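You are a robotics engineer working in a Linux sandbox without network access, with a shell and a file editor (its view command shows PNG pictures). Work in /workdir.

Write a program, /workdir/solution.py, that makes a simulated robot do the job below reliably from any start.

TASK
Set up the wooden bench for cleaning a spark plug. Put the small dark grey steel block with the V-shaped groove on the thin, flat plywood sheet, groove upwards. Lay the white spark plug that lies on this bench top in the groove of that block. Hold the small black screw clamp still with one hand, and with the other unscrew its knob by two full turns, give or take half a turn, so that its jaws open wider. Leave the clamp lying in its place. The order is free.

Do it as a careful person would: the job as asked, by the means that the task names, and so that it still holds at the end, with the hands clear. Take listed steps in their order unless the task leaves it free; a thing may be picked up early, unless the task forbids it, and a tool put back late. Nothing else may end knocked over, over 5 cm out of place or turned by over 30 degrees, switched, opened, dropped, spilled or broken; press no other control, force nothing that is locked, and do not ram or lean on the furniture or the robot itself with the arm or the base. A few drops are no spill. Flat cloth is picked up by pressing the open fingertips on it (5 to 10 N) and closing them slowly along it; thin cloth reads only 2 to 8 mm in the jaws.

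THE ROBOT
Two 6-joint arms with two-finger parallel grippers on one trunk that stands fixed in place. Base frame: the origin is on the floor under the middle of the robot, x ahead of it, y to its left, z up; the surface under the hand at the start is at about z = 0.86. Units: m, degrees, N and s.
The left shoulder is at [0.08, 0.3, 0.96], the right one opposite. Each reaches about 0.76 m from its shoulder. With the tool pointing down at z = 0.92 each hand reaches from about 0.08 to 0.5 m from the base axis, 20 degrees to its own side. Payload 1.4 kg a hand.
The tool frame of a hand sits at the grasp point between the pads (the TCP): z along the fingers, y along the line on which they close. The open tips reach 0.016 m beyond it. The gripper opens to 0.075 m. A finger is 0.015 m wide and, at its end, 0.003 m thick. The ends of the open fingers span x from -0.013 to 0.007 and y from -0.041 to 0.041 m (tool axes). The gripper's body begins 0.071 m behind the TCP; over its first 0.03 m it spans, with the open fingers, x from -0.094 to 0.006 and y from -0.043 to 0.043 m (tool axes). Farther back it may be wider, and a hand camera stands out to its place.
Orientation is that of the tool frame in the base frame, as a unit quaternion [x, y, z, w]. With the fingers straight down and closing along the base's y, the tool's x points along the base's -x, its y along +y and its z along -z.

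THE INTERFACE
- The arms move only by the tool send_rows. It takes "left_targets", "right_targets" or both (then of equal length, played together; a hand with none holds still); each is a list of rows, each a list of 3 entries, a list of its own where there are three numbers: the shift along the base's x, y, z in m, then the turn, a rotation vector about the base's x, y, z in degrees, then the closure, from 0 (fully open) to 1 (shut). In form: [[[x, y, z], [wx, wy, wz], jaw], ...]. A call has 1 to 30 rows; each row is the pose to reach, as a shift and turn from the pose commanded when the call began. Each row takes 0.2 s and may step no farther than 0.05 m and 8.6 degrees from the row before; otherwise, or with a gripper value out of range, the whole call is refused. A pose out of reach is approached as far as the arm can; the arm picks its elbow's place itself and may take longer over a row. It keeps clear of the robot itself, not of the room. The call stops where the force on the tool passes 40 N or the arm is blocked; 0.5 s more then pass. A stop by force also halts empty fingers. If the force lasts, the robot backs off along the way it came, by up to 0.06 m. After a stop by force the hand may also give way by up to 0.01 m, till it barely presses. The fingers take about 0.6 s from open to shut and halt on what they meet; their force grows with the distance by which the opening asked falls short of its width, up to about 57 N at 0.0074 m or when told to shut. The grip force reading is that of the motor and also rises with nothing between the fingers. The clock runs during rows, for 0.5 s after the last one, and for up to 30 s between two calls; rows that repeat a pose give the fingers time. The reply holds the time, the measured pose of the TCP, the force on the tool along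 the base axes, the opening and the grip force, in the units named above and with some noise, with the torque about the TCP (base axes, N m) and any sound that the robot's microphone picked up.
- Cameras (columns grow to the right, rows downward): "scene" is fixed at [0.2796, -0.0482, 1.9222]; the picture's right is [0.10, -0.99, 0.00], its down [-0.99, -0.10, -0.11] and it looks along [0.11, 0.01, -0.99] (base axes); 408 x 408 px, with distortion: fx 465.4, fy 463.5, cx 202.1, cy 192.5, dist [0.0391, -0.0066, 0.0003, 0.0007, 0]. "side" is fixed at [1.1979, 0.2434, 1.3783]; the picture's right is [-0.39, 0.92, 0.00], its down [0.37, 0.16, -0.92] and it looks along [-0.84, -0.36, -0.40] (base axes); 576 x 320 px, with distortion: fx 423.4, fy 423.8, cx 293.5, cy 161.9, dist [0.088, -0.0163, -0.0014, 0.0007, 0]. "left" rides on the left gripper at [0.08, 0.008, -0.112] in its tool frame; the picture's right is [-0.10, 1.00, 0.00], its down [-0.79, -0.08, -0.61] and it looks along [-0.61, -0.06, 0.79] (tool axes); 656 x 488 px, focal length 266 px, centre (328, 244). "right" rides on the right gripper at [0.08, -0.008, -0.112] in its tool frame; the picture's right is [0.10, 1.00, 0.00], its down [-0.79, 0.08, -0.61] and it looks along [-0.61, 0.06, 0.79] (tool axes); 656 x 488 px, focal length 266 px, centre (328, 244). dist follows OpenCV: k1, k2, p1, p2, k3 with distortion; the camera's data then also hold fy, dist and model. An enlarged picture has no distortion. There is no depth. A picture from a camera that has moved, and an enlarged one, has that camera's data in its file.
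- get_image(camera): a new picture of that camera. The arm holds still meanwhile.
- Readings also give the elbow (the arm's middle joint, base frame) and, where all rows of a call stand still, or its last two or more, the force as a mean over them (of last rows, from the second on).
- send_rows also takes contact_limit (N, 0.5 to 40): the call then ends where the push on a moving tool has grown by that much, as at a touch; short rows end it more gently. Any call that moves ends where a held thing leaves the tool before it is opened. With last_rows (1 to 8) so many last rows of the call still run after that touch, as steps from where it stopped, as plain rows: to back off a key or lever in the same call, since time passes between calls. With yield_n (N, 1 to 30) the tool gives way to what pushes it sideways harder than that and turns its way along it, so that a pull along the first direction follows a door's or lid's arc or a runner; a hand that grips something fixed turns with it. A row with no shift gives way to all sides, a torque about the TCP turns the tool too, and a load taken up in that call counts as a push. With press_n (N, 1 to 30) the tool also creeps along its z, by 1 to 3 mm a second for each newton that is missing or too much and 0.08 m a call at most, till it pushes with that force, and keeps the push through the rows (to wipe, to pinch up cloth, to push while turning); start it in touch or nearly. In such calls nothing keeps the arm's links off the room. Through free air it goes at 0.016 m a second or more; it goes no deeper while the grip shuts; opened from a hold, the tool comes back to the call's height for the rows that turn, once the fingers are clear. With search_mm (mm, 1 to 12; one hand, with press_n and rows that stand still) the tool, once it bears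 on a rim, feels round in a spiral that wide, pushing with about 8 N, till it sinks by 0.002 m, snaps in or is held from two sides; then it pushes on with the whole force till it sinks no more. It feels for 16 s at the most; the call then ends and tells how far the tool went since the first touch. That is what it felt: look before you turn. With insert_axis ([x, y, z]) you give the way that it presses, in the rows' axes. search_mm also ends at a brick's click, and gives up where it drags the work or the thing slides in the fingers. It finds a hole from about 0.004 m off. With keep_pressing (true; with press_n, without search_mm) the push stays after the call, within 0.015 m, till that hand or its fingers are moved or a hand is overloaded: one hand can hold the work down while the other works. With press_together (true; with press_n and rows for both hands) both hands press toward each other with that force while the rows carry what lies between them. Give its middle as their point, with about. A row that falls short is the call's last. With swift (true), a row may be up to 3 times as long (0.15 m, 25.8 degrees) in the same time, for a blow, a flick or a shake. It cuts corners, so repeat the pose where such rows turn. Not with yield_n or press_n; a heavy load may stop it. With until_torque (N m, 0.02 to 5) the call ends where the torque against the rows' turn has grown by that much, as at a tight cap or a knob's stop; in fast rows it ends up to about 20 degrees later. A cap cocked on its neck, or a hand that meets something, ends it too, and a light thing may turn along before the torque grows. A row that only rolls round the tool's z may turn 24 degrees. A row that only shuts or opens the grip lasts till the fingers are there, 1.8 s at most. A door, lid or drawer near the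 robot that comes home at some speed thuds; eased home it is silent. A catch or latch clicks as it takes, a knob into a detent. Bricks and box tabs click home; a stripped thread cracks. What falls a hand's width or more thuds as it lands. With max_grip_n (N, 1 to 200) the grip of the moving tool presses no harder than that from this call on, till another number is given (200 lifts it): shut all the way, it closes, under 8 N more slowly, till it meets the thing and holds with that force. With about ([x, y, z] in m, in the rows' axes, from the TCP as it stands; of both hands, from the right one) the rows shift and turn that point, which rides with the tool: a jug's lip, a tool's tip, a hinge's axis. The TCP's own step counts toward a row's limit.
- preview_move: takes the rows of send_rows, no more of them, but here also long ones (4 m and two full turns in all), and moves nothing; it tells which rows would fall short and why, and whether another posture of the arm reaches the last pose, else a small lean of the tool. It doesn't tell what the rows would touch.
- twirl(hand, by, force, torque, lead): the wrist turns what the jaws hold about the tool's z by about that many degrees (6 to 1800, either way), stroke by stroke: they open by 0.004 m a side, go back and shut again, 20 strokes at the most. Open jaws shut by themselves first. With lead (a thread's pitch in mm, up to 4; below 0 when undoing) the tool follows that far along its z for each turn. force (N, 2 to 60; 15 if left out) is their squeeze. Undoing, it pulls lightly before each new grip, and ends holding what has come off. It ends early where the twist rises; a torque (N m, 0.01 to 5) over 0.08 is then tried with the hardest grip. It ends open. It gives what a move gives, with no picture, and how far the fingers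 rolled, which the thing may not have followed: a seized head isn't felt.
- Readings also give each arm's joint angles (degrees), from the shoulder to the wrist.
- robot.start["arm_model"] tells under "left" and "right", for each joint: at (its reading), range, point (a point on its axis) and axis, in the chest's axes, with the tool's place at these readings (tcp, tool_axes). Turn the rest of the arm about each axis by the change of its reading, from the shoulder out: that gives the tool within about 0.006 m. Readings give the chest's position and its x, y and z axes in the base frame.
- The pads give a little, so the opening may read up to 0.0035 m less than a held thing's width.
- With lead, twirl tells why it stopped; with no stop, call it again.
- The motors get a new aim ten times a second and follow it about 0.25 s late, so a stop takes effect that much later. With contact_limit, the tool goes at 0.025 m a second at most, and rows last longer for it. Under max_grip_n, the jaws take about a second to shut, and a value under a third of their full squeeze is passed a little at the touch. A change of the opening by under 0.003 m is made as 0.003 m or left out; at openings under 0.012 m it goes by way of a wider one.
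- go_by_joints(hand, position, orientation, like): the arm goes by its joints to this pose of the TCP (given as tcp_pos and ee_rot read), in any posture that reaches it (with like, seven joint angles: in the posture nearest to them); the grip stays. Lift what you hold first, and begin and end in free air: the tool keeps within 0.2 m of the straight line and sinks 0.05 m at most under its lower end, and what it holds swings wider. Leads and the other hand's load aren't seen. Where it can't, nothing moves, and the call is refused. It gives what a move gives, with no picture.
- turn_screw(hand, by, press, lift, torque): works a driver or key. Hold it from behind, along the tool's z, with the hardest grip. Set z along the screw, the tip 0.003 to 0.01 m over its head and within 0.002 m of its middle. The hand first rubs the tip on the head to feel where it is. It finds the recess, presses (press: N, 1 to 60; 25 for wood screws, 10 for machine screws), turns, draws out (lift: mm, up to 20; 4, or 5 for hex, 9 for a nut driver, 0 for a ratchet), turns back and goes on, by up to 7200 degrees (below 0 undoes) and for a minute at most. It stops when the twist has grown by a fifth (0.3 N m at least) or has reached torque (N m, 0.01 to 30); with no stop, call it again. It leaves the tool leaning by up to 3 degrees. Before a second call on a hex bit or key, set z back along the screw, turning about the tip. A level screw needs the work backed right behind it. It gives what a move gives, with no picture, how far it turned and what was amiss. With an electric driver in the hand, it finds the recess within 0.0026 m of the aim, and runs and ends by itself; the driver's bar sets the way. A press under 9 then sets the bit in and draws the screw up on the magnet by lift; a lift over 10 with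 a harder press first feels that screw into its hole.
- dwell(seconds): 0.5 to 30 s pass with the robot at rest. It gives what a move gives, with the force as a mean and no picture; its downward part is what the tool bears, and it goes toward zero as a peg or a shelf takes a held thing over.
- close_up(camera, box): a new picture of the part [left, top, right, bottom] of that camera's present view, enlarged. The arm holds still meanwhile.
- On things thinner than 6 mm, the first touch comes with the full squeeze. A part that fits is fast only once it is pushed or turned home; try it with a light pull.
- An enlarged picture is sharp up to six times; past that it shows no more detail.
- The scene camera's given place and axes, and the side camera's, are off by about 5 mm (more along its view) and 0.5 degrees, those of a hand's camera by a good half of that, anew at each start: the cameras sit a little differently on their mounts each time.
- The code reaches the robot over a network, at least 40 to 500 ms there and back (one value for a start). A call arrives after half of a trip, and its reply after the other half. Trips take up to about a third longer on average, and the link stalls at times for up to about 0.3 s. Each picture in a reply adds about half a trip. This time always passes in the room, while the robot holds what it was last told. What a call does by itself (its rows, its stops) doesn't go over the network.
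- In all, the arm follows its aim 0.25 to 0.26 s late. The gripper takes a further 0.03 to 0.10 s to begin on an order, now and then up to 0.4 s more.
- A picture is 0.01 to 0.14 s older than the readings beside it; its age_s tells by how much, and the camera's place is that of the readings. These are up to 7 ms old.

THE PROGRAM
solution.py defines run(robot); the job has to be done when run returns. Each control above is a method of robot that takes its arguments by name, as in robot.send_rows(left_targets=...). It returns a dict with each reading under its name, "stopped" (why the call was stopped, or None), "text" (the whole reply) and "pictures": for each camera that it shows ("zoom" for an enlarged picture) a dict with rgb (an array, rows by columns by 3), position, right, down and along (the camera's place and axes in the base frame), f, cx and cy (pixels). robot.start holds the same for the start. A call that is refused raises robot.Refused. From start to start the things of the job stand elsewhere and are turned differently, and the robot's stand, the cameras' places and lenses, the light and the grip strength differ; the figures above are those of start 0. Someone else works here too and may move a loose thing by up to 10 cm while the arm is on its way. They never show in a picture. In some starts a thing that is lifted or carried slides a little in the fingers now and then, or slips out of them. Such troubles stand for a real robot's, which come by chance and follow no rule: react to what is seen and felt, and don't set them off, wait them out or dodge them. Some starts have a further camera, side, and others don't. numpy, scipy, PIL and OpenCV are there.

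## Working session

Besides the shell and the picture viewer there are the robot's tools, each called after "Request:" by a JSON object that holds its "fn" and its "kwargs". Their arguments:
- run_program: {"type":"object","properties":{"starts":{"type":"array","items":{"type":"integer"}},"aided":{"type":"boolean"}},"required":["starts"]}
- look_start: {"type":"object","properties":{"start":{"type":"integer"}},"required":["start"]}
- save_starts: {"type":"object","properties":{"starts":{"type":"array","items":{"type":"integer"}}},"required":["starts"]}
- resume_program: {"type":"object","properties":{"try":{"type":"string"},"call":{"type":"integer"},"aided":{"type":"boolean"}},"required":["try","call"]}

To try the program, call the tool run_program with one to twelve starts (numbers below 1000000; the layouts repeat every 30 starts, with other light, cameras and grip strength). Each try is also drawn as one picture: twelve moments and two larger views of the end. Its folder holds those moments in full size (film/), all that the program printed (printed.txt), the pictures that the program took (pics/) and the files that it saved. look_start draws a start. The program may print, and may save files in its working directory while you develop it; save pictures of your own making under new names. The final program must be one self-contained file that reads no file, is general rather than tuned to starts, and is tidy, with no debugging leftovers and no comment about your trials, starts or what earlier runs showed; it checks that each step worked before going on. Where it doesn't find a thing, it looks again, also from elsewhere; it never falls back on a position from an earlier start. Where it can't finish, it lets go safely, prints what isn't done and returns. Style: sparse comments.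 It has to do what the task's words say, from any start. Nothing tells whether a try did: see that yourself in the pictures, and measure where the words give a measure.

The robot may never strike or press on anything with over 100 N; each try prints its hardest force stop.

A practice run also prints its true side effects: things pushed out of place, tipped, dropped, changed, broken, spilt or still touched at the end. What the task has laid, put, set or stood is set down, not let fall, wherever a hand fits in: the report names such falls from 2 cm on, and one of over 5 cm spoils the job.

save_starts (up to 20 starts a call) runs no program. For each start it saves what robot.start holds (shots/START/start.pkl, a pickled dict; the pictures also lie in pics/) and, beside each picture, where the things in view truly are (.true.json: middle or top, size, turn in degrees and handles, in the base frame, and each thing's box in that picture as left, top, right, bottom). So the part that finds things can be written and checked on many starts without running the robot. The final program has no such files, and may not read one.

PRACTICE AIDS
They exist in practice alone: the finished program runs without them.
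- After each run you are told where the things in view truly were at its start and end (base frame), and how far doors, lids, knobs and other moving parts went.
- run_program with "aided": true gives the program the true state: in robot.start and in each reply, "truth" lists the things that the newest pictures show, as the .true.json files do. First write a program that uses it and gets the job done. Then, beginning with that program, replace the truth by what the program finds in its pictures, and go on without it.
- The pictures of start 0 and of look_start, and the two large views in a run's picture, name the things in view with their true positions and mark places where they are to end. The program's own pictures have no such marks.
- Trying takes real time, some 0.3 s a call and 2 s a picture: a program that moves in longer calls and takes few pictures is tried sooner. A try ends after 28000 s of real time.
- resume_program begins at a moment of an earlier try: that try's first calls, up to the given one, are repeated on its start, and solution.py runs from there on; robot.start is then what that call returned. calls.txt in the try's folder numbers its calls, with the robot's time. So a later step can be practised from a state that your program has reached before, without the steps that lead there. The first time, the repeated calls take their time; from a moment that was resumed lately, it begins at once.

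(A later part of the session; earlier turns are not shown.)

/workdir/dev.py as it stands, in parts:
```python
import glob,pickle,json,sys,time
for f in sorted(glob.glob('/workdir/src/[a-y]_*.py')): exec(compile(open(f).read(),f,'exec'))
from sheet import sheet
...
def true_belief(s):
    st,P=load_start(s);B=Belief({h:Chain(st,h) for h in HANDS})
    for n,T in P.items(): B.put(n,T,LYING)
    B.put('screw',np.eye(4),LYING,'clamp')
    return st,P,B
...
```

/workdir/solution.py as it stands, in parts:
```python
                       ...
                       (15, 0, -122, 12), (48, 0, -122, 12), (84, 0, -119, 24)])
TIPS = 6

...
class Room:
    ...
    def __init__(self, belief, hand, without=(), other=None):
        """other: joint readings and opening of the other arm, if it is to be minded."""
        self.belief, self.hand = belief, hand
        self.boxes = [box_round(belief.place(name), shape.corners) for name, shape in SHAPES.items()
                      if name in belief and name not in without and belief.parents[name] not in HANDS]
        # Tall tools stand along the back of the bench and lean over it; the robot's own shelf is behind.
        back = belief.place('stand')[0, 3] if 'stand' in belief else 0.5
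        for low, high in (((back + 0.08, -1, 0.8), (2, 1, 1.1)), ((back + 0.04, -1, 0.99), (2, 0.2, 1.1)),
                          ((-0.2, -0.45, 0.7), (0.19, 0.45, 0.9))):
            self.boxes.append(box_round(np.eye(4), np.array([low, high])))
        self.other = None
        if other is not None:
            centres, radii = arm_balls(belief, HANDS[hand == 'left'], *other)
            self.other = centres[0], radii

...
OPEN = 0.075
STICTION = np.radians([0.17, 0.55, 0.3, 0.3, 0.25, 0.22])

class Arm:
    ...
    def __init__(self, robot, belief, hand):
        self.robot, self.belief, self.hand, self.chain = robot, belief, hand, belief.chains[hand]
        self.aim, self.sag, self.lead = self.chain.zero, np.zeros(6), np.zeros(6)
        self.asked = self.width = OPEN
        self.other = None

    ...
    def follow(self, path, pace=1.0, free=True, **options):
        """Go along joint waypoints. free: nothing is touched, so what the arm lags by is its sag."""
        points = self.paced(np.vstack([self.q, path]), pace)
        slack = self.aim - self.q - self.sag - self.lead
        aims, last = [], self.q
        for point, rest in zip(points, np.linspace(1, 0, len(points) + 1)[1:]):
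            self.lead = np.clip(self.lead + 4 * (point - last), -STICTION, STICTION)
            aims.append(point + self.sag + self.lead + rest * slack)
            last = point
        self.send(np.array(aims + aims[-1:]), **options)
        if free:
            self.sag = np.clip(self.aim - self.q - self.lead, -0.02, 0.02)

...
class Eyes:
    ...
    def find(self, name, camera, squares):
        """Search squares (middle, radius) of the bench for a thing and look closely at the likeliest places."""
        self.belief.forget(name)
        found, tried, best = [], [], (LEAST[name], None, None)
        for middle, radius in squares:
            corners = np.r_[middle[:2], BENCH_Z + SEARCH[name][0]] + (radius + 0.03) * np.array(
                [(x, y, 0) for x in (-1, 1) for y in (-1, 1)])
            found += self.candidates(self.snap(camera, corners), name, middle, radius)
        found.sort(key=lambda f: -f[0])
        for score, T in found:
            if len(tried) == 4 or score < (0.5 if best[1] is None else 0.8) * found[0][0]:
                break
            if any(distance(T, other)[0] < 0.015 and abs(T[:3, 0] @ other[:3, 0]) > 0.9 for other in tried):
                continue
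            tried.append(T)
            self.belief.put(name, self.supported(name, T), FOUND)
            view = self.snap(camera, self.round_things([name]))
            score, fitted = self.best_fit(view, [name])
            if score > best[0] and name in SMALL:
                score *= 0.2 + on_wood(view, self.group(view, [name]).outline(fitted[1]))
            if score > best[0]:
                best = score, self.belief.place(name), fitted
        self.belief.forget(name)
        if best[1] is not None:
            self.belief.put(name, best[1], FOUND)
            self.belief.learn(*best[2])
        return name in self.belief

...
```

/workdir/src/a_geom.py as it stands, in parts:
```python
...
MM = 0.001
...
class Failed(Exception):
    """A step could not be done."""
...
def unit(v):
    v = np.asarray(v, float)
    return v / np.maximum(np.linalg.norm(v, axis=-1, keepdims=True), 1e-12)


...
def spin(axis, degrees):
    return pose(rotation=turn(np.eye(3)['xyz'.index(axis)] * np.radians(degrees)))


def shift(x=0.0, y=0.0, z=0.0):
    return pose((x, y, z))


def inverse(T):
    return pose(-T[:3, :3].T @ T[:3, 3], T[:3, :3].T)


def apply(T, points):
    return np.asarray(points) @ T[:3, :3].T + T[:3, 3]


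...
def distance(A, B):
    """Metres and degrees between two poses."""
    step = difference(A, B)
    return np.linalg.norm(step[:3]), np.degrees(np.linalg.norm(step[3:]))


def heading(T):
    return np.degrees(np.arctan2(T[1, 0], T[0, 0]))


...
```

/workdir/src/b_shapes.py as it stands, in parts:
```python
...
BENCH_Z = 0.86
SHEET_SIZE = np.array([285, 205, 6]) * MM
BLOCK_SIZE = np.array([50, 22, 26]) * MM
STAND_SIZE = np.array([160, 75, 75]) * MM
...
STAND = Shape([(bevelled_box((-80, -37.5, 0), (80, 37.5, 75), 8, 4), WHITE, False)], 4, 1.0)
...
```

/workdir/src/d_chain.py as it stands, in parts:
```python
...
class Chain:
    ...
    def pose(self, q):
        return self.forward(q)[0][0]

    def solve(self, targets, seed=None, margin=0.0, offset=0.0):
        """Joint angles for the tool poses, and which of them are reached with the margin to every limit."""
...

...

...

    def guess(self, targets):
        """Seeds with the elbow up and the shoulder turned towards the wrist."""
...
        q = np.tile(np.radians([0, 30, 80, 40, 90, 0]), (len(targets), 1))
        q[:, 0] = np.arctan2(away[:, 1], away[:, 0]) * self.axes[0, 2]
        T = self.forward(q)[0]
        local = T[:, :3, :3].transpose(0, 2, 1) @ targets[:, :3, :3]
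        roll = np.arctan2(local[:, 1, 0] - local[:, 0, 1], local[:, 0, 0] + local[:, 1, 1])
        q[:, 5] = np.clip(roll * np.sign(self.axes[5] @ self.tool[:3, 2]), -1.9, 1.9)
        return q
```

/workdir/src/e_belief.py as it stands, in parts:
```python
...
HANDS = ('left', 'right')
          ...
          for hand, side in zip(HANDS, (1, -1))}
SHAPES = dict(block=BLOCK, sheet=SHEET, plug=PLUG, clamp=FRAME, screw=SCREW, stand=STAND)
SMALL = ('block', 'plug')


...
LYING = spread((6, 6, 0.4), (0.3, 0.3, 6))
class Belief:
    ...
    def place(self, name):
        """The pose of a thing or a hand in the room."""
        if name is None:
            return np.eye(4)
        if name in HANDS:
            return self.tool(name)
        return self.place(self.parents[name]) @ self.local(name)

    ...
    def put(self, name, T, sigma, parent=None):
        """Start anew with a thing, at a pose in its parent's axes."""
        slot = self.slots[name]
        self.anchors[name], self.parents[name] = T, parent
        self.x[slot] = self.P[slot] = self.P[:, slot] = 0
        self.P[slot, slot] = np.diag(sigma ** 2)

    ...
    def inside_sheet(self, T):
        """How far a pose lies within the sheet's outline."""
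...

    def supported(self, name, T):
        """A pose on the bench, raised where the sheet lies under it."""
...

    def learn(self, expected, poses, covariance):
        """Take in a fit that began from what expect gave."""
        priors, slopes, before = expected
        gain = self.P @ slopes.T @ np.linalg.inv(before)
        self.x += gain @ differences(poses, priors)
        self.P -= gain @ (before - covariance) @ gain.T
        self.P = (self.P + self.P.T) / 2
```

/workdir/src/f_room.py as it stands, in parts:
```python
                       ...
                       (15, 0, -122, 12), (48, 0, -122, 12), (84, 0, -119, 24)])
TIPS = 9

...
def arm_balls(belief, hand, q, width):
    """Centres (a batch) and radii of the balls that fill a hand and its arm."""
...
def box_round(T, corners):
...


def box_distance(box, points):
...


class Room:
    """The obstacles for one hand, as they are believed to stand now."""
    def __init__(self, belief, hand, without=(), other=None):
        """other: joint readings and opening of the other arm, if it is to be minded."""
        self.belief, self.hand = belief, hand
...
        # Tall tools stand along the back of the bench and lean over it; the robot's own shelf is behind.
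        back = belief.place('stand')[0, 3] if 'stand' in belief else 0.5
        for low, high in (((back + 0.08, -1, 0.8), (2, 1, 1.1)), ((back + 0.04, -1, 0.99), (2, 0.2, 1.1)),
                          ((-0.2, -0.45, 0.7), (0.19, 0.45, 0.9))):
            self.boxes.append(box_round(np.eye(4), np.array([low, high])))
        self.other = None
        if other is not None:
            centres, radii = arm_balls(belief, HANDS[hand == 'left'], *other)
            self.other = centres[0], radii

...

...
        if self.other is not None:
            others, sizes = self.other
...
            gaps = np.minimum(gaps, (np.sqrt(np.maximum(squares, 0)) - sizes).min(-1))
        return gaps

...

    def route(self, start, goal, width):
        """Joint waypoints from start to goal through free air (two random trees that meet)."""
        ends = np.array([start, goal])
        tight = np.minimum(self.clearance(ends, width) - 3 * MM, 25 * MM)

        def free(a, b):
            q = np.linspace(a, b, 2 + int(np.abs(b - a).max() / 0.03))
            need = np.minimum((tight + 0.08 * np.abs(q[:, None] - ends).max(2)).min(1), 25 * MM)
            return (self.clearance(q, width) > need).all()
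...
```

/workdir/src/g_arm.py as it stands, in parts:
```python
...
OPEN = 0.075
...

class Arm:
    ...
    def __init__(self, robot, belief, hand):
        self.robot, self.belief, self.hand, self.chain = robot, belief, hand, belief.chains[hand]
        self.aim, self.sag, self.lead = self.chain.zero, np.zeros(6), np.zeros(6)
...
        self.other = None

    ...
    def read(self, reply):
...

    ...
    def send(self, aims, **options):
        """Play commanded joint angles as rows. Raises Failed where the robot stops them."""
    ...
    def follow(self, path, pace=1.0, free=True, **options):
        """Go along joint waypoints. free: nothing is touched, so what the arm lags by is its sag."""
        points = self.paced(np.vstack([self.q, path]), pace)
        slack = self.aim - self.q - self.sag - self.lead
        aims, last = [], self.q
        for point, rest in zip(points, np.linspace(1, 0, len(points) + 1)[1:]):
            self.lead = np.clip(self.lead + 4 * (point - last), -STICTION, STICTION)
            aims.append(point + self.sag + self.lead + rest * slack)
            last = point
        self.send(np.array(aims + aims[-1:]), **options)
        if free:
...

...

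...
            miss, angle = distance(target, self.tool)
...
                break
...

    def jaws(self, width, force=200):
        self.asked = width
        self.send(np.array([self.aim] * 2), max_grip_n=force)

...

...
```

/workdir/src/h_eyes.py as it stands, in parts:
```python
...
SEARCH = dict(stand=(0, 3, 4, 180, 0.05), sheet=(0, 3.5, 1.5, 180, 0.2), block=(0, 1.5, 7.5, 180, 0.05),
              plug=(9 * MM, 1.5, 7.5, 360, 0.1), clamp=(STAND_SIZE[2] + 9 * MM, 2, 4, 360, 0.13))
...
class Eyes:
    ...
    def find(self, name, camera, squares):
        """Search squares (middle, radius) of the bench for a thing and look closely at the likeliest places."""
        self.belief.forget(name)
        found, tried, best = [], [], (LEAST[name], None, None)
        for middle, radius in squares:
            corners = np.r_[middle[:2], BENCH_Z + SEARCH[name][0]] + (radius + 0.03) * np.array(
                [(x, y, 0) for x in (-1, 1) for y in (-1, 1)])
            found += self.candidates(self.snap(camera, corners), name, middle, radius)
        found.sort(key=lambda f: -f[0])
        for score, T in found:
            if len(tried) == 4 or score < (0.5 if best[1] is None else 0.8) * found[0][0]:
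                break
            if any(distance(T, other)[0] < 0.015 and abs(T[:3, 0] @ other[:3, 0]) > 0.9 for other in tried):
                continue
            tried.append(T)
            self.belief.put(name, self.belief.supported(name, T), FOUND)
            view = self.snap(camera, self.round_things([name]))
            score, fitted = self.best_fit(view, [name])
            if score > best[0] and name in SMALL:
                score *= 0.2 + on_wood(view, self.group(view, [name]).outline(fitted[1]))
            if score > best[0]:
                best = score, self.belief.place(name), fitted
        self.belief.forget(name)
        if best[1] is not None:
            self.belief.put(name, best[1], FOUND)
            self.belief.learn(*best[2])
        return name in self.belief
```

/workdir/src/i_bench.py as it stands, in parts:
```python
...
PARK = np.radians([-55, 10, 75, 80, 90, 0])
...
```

```bash
cd /workdir && python - <<'E'
import re
s=open('src/g_arm.py').read()
s=s.replace('''STICTION = np.radians([0.17, 0.55, 0.3, 0.3, 0.25, 0.22])''','''STICTION = np.radians([0.15, 0.6, 0.3, 0.28, 0.22, 0.18])''')
s=s.replace("self.asked = self.width = OPEN","self.asked = self.width = self.ajar = OPEN")
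s=s.replace('''            self.sag = np.clip(self.aim - self.q - self.lead, -0.02, 0.02)''','''            self.sag = np.clip(0.3 * self.sag + 0.7 * (self.aim - self.q - self.lead), -0.02, 0.02)''')
i=s.index('    def settle(')
s=s[:i]+'''    def settle(self, target, within=1.2 * MM, tries=3):
        """Creep on until the hand is at the pose."""
        for _ in range(tries):
            miss, angle = distance(target, self.tool)
            if miss < within and angle < 1.5:
                break
            step = self.solve(target)[0] - self.q
            way = np.clip(step / np.radians(0.15), -1, 1)
            loose = np.maximum(0.7 * STICTION - np.sign(step) * (self.aim - self.q - self.sag), 0)
            self.send(np.linspace(self.aim, self.aim + step + way * loose, 3)[[1, 2, 2]])
            self.lead = np.clip(self.aim - self.q - self.sag, -STICTION, STICTION)

    def jaws(self, width, force=200):
        self.asked = width
        self.send(np.array([self.aim] * 2), max_grip_n=force)

    def grip(self, force):
        self.ajar = self.asked
        self.jaws(0, force)

    def release(self):
        if not self.asked:
            self.jaws(self.ajar)


'''
open('src/g_arm.py','w').write(s)

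s=open('src/f_room.py').read()
a=s.index("        self.boxes = [box_round(belief.place(name)");b=s.index("        # Tall tools")
s=s[:a]+'''        boxes = {name: box_round(belief.place(name), shape.corners) for name, shape in SHAPES.items()
                 if name in belief and name not in without and belief.parents[name] not in HANDS}
        self.sheet, self.boxes = boxes.pop('sheet', None), list(boxes.values())
'''+s[b:]
a=s.index("    def distances(");b=s.index("    def route(")
s=s[:a]+'''    def heights(self, points):
        """How far the points are above the bench and the sheet."""
        gaps = points[..., 2] - BENCH_Z
        return gaps if self.sheet is None else np.minimum(gaps, box_distance(self.sheet, points))

    def distances(self, points):
        """How far the points are from all that stands on the bench, and from the other arm."""
        gaps = np.min([box_distance(box, points) for box in self.boxes], 0)
        if self.other is not None:
            others, sizes = self.other
            squares = (points ** 2).sum(-1)[..., None] - 2 * points @ others.T + (others ** 2).sum(-1)
            gaps = np.minimum(gaps, (np.sqrt(np.maximum(squares, 0)) - sizes).min(-1))
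        return gaps

    def clearance(self, q, width, grazing=False, touching=False):
        """The least gap round the arm. grazing: its fingertips may meet the bench; touching: anything."""
        centres, radii = arm_balls(self.belief, self.hand, q, width)
        tips = np.arange(len(radii)) < 2 * TIPS
        return (np.minimum(self.heights(centres) + tips * (grazing or touching), self.distances(centres) + tips * touching)
                - radii).min(1)

'''+s[b:]
s=s.replace("TIPS = 6","TIPS = 9")
open('src/f_room.py','w').write(s)
E
cat > src/k_mover.py <<'E'
# ---------------------------------------------------------------- planning to carry a thing

PAD = shift(z=-10.5 * MM)
PICK_STOPS = ((0.035, 0.035), (0.02, 0.01))
HEX_IN_GROOVE = shift(z=28.5 * MM)
RELAY_COST = 3.0


class Grasps(NamedTuple):
    """Tool poses in a thing's axes, the thing's width between the jaws, and their opening beforehand."""
    poses: np.ndarray
    widths: np.ndarray
    openings: np.ndarray


def grasps(rows):
    return Grasps(*map(np.array, zip(*rows)))


GRASPS = dict(
    block=grasps((shift(z=13 * MM) @ spin('z', yaw) @ spin('y', pitch) @ PAD, width, width + 0.018)
                 for yaw, width in zip((0, 90, 180, 270), [BLOCK_SIZE[1], BLOCK_SIZE[0]] * 2) for pitch in range(0, 360, 15)),
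    plug=grasps((spin('x', roll) @ shift(z=(3.5 * abs(np.sin(np.radians(lean))) + abs(roll) / 10) * MM)
                 @ spin('z', yaw) @ spin('y', 180 - lean) @ PAD, 0.018, 0.036 - abs(roll) / 5000)
                for yaw in (0, 180) for lean in range(-45, 46, 15) for roll in (0, -15, 15, -30, 30)))
# The turns that leave a thing as good as before.
ALIKE = dict(block=[spin('z', yaw) for yaw in (0, 180)], plug=[spin('x', roll) for roll in (0, -15, 15, -30, 30)])


def plug_beds():
    """Where the plug may lie in the block's axes."""
    return np.array([HEX_IN_GROOVE @ spin('z', yaw) @ shift(-6 * MM) @ alike for yaw in (0, 180) for alike in ALIKE['plug']])


class Move(NamedTuple):
    cost: float
    hand: str
    grasp: int
    goal: np.ndarray


class Planner:
    """Chooses the hand, the grasp and the goal for carrying a thing."""

    def __init__(self, belief, name):
        self.belief, self.name, self.grasps = belief, name, GRASPS[name]
        self.shunned = {hand: np.zeros(len(self.grasps.poses)) for hand in HANDS}

    def costs(self, hand, places, slant, without=(), use=True):
        """How awkward each grasp is at each place; slant is how far the jaws' line may be from level."""
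        tools = np.asarray(places)[:, None] @ self.grasps.poses
        leans, slants = np.degrees(np.arccos(np.clip(-tools[..., 2, 2], -1, 1))), np.degrees(np.arcsin(np.abs(tools[..., 2, 1])))
        chain, costs = self.belief.chains[hand], np.full(leans.shape, np.inf)
        at = np.nonzero(use & (leans < 55) & (slants < slant) & chain.near(tools))
        if not len(at[0]):
            return costs
        q, reached = self.belief.solve(hand, tools[at])
        at, q = tuple(index[reached] for index in at), q[reached]
        back, up = PICK_STOPS[0]
        reached = self.belief.solve(hand, shift(z=up) @ tools[at] @ shift(z=-back), q)[1]
        room, gaps = Room(self.belief, hand, (self.name, *without), (PARK, OPEN)), np.zeros(len(q))
        for opening in np.unique(self.grasps.openings[at[1]]):
            same = self.grasps.openings[at[1]] == opening
            gaps[same] = room.clearance(q[same], opening, grazing=True)
        spare = np.degrees(np.minimum(q - chain.low, chain.high - q).min(1))
        costs[at] = np.where(reached & (gaps > 3 * MM), (leans[at] / 45) ** 2 + (slants[at] / 15) ** 2
                             + np.maximum(1 - spare / 20, 0) + np.maximum(2 - gaps / 0.008, 0), np.inf)
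        return costs + 5 * self.grasps.widths

    def moves(self, starts, goals, prices, without=()):
        """For each start the cheapest direct move to one of the goals, which have their own prices."""
        best = [Move(np.inf, None, 0, None)] * len(starts)
        for hand in HANDS:
            picks = self.costs(hand, starts, 35 if self.name == 'plug' else 20) + self.shunned[hand]
            drops = self.costs(hand, goals, 20, without, np.isfinite(picks).any(0)) + np.reshape(prices, (-1, 1))
            totals = picks + drops.min(0)
            for k, grasp in enumerate(totals.argmin(1)):
                if totals[k, grasp] < best[k].cost:
                    best[k] = Move(totals[k, grasp], hand, grasp, goals[drops[:, grasp].argmin()])
        return best

    def front(self):
        """The bench is known to reach as far forward as anything that lies on it."""
        return min(self.belief.place(name)[0, 3] - reach for name, reach in
                   (('stand', STAND_SIZE[0] / 2), ('sheet', 0), ('block', 0), ('plug', 0)) if name in self.belief)

    def rests(self):
        """Free places where the thing may wait to be grasped anew."""
        belief, front = self.belief, self.front()
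        room, height = Room(belief, 'left', (self.name,)), BENCH_Z + SEARCH[self.name][0]
        spots = [shift(x, y, height) for x in (front, front + 0.04) for y in np.arange(-0.2, 0.25, 0.04)]
        spots = [T for T in spots if room.distances(T[:3, 3]) > 0.05 and abs(belief.inside_sheet(T)) > 0.04]
        return np.array([belief.supported(self.name, T) @ spin('z', yaw) for T in spots for yaw in range(0, 360, 30)])

    def plan(self, goals, prices, without=()):
        """The move to make now, and whether it ends at a goal rather than at a rest on the way."""
        start = [self.belief.place(self.name)]
        direct, = self.moves(start, goals, prices, without)
        if direct.cost > np.min(prices) + RELAY_COST + 1:
            rests = self.rests()
            onward = np.array([move.cost for move in self.moves(rests, goals, prices, without)]) + RELAY_COST
            rests, onward = rests[np.isfinite(onward)], onward[np.isfinite(onward)]
            if len(rests):
                alike = np.array(ALIKE[self.name])
                relay, = self.moves(start, (rests[:, None] @ alike).reshape(-1, 4, 4), np.repeat(onward, len(alike)))
                if relay.cost < direct.cost:
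                    return relay, False
        if direct.hand is None:
            raise Failed(f'no hand can bring the {self.name} to its place')
        return direct, True


def block_goals(belief):
    """Places for the block on the sheet, priced by how well the plug can then be laid."""
    sheet, layer = belief.place('sheet'), Planner(belief, 'plug')
    room, front = Room(belief, 'left', ('block',)), layer.front()
    spots = [sheet @ shift(x, y, SHEET_SIZE[2]) for x in np.linspace(-1, 1, 6) * (SHEET_SIZE[0] / 2 - 0.045)
             for y in np.linspace(-1, 1, 4) * (SHEET_SIZE[1] / 2 - 0.045)]
    goals = np.array([T @ spin('z', yaw) for T in spots if T[0, 3] > front - 0.01 and room.distances(T[:3, 3]) > 0.06
                      for yaw in range(0, 180, 20)])
    if not len(goals):
        raise Failed('there is no free place on the sheet')
    beds, prices = plug_beds(), np.full(len(goals), 3 * RELAY_COST)
    for hand in HANDS:
        picks = layer.costs(hand, [belief.place('plug')], 35, ('block',))[0] if 'plug' in belief else np.inf
        level = np.abs(layer.grasps.poses[:, 2, 1]) < 0.01
        drops = layer.costs(hand, (goals[:, None] @ beds).reshape(-1, 4, 4), 20, ('block',), np.isfinite(picks) | level)
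        picks = np.minimum(picks, np.where(level, np.min(picks, initial=RELAY_COST) + RELAY_COST, np.inf))
        prices = np.minimum(prices, (picks + drops).reshape(len(goals), -1).min(1))
    prices += [0.03 / belief.inside_sheet(T) for T in goals]
    return (goals[:, None] @ ALIKE['block']).reshape(-1, 4, 4), np.repeat(prices, 2)


E
python - <<'E'
import os;os.chdir('/workdir')
s=open('src/h_eyes.py').read()
a=s.index("    def supported(");s=s[:a].rstrip()+'\n\n\n';s=s.replace("self.supported(","self.belief.supported(")
s=s.replace("SMALL = ('block', 'plug')\n","")
open('src/h_eyes.py','w').write(s)
s=open('src/e_belief.py').read()
s=s.replace('''    def learn(''','''    def supported(self, name, T):
        """A pose on the bench, raised where the sheet lies under it."""
        return shift(z=SHEET_SIZE[2] * (name in SMALL and 'sheet' in self and self.inside_sheet(T) > 0)) @ T

    def learn(''').replace("stand=STAND)\n","stand=STAND)\nSMALL = ('block', 'plug')\n")
open('src/e_belief.py','w').write(s)
s=open('src/d_chain.py').read()
s=s.replace('''    def guess(self, targets):
        """Seeds with the elbow up and the shoulder turned towards the wrist."""
        wrist = apply(inverse(self.tool), self.points[5]) * [1, 1, 0] + [0, 0, -0.2]
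        away = targets[:, :3, :3] @ wrist + targets[:, :3, 3] - self.points[0]
''','''    def wrists(self, targets):
        return (targets @ inverse(self.tool) @ np.r_[self.points[4], 1])[..., :3]

    def near(self, targets):
        """A quick test that rules out poses which are far out of reach."""
        away = self.wrists(targets) - self.points[1]
        stretched = np.linalg.norm(np.diff(self.points[1:5], axis=0), axis=1).sum()
        return (np.linalg.norm(away, axis=-1) < stretched) & ((unit(away) * targets[..., :3, 0]).sum(-1) < 0.7)

    def guess(self, targets):
        """Seeds with the elbow up and the shoulder turned towards the wrist."""
        away = self.wrists(targets) - self.points[0]
''')
open('src/d_chain.py','w').write(s)
E
cat > t11.py <<'E'
exec(open('dev.py').read())
def att(T): return f"lean{np.degrees(np.arccos(-T[2,2])):.0f} sl{np.degrees(np.arcsin(abs(T[2,1]))):.0f}"
for s in map(int,sys.argv[1:]) if len(sys.argv)>1 else range(30):
    st,P,B=true_belief(s);out=f'{s}:';t0=time.time()
    if s==0: c=B.chains['left'];print(c.points,apply(inverse(c.tool),c.points[3:]),np.degrees([c.low,c.high]))
    try:
        for name in SMALL:
            for k in range(3):
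                pl=Planner(B,name)
                g=block_goals(B) if name=='block' else (B.place('block')@plug_beds(),0,('block',))
                m,fin=pl.plan(*g);G=pl.grasps.poses[m.grasp]
                out+=f" | {name} {m.hand[0]} c{m.cost:.1f} w{pl.grasps.widths[m.grasp]*1000:.0f} {att(B.place(name)@G)} -> {att(m.goal@G)}{'' if fin else ' REST'}"
                T=m.goal.copy()
                if name=='plug': T=shift(*T[:3,3])@spin('z',heading(T))
                B.put(name,T,LYING)
                if fin:break
    except Failed as e: out+=' FAILED '+str(e)
    print(out,f'{time.time()-t0:.1f}s',flush=True)
E
python t11.py
```

```text
[[0.0601 0.3001 0.9193]
 [0.0801 0.3002 0.9602]
 [0.1982 0.3009 1.1963]
 [0.441  0.3023 1.1278]
 [0.4805 0.3025 1.0538]
 [0.441  0.3021 1.0185]] [[-0.044  -0.0004 -0.2403]
 [-0.0835  0.0002 -0.1663]
 [-0.0439  0.     -0.131 ]] [[-148.  -88.    2.  -88.    2. -118.]
 [ 173.  118.  175.   88.  178.  118.]]
0: | block r c5.4 w50 lean45 sl0 -> lean45 sl0 | plug r c1.1 w18 lean30 sl0 -> lean30 sl0 4.2s
1: | block r c3.0 w22 lean30 sl0 -> lean30 sl0 | plug r c1.5 w18 lean21 sl15 -> lean15 sl0 3.7s
2: | block r c4.6 w22 lean30 sl0 -> lean30 sl0 | plug l c2.2 w18 lean45 sl0 -> lean45 sl0 1.6s
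3: | block l c4.8 w22 lean45 sl0 -> lean45 sl0 | plug l c2.2 w18 lean45 sl0 -> lean45 sl0 1.5s
4: | block l c2.2 w22 lean15 sl0 -> lean15 sl0 | plug l c1.1 w18 lean30 sl0 -> lean30 sl0 2.6s
5: | block r c6.6 w22 lean45 sl0 -> lean45 sl0 | plug l c2.2 w18 lean45 sl0 -> lean45 sl0 1.7s
6: | block r c8.0 w22 lean30 sl0 -> lean30 sl0 | plug l c8.0 w18 lean21 sl15 -> lean15 sl0 REST | plug r c3.5 w18 lean47 sl15 -> lean45 sl0 2.1s
7: | block r c2.2 w22 lean15 sl0 -> lean15 sl0 | plug l c1.1 w18 lean30 sl0 -> lean30 sl0 3.8s
8: | block r c5.1 w50 lean45 sl0 -> lean45 sl0 | plug l c2.2 w18 lean45 sl0 -> lean45 sl0 1.3s
9: | block l c2.8 w22 lean30 sl0 -> lean30 sl0 | plug l c1.1 w18 lean30 sl0 -> lean30 sl0 3.2s
10: | block r c6.7 w50 lean15 sl0 -> lean15 sl0 | plug l c4.9 w18 lean15 sl0 -> lean15 sl0 REST | plug r c1.5 w18 lean15 sl0 -> lean21 sl15 5.3s
11: | block l c5.1 w22 lean45 sl0 -> lean45 sl0 | plug l c2.2 w18 lean45 sl0 -> lean45 sl0 1.4s
12: | block r c3.6 w22 lean30 sl0 -> lean30 sl0 | plug r c2.2 w18 lean45 sl0 -> lean45 sl0 1.4s
13: | block r c2.5 w22 lean30 sl0 -> lean30 sl0 | plug r c1.1 w18 lean30 sl0 -> lean30 sl0 3.2s
14: | block r c3.0 w22 lean15 sl0 -> lean15 sl0 | plug r c2.2 w18 lean33 sl15 -> lean30 sl0 2.3s
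15: | block r c4.0 w22 lean30 sl0 -> lean30 sl0 | plug r c2.2 w18 lean33 sl15 -> lean30 sl0 2.1s
16: | block r c9.3 w50 lean45 sl0 -> lean45 sl0 | plug l c5.6 w18 lean15 sl0 -> lean15 sl0 REST | plug r c2.2 w18 lean30 sl0 -> lean33 sl15 3.7s
17: | block r c5.0 w22 lean30 sl0 -> lean30 sl0 | plug l c3.2 w18 lean45 sl0 -> lean45 sl0 2.0s
18: | block r c4.2 w50 lean30 sl0 -> lean30 sl0 | plug l c2.2 w18 lean45 sl0 -> lean45 sl0 2.7s
19: | block r c3.6 w22 lean30 sl0 -> lean30 sl0 | plug l c2.2 w18 lean45 sl0 -> lean45 sl0 1.9s
20: | block r c3.0 w22 lean15 sl0 -> lean15 sl0 | plug r c2.2 w18 lean33 sl15 -> lean30 sl0 2.6s
21: | block r c3.2 w50 lean30 sl0 -> lean30 sl0 | plug l c1.2 w18 lean30 sl0 -> lean30 sl0 3.1s
22: | block l c3.2 w22 lean30 sl0 -> lean30 sl0 | plug l c1.1 w18 lean30 sl0 -> lean30 sl0 1.9s
23: | block r c2.5 w22 lean30 sl0 -> lean30 sl0 | plug r c1.1 w18 lean30 sl0 -> lean30 sl0 2.8s
24: | block r c3.6 w22 lean30 sl0 -> lean30 sl0 | plug l c2.2 w18 lean45 sl0 -> lean45 sl0 2.2s
25: | block r c4.2 w50 lean30 sl0 -> lean30 sl0 | plug l c2.2 w18 lean45 sl0 -> lean45 sl0 2.2s
26: | block l c3.7 w22 lean30 sl0 -> lean30 sl0 | plug l c2.2 w18 lean33 sl15 -> lean30 sl0 2.5s
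27: | block r c3.0 w22 lean15 sl0 -> lean15 sl0 | plug l c2.2 w18 lean45 sl0 -> lean45 sl0 2.6s
28: | block r c3.3 w50 lean15 sl0 -> lean15 sl0 | plug r c2.2 w18 lean33 sl15 -> lean30 sl0 3.0s
29: | block r c4.7 w22 lean30 sl0 -> lean30 sl0 | plug r c2.2 w18 lean45 sl0 -> lean45 sl0 2.0s
```

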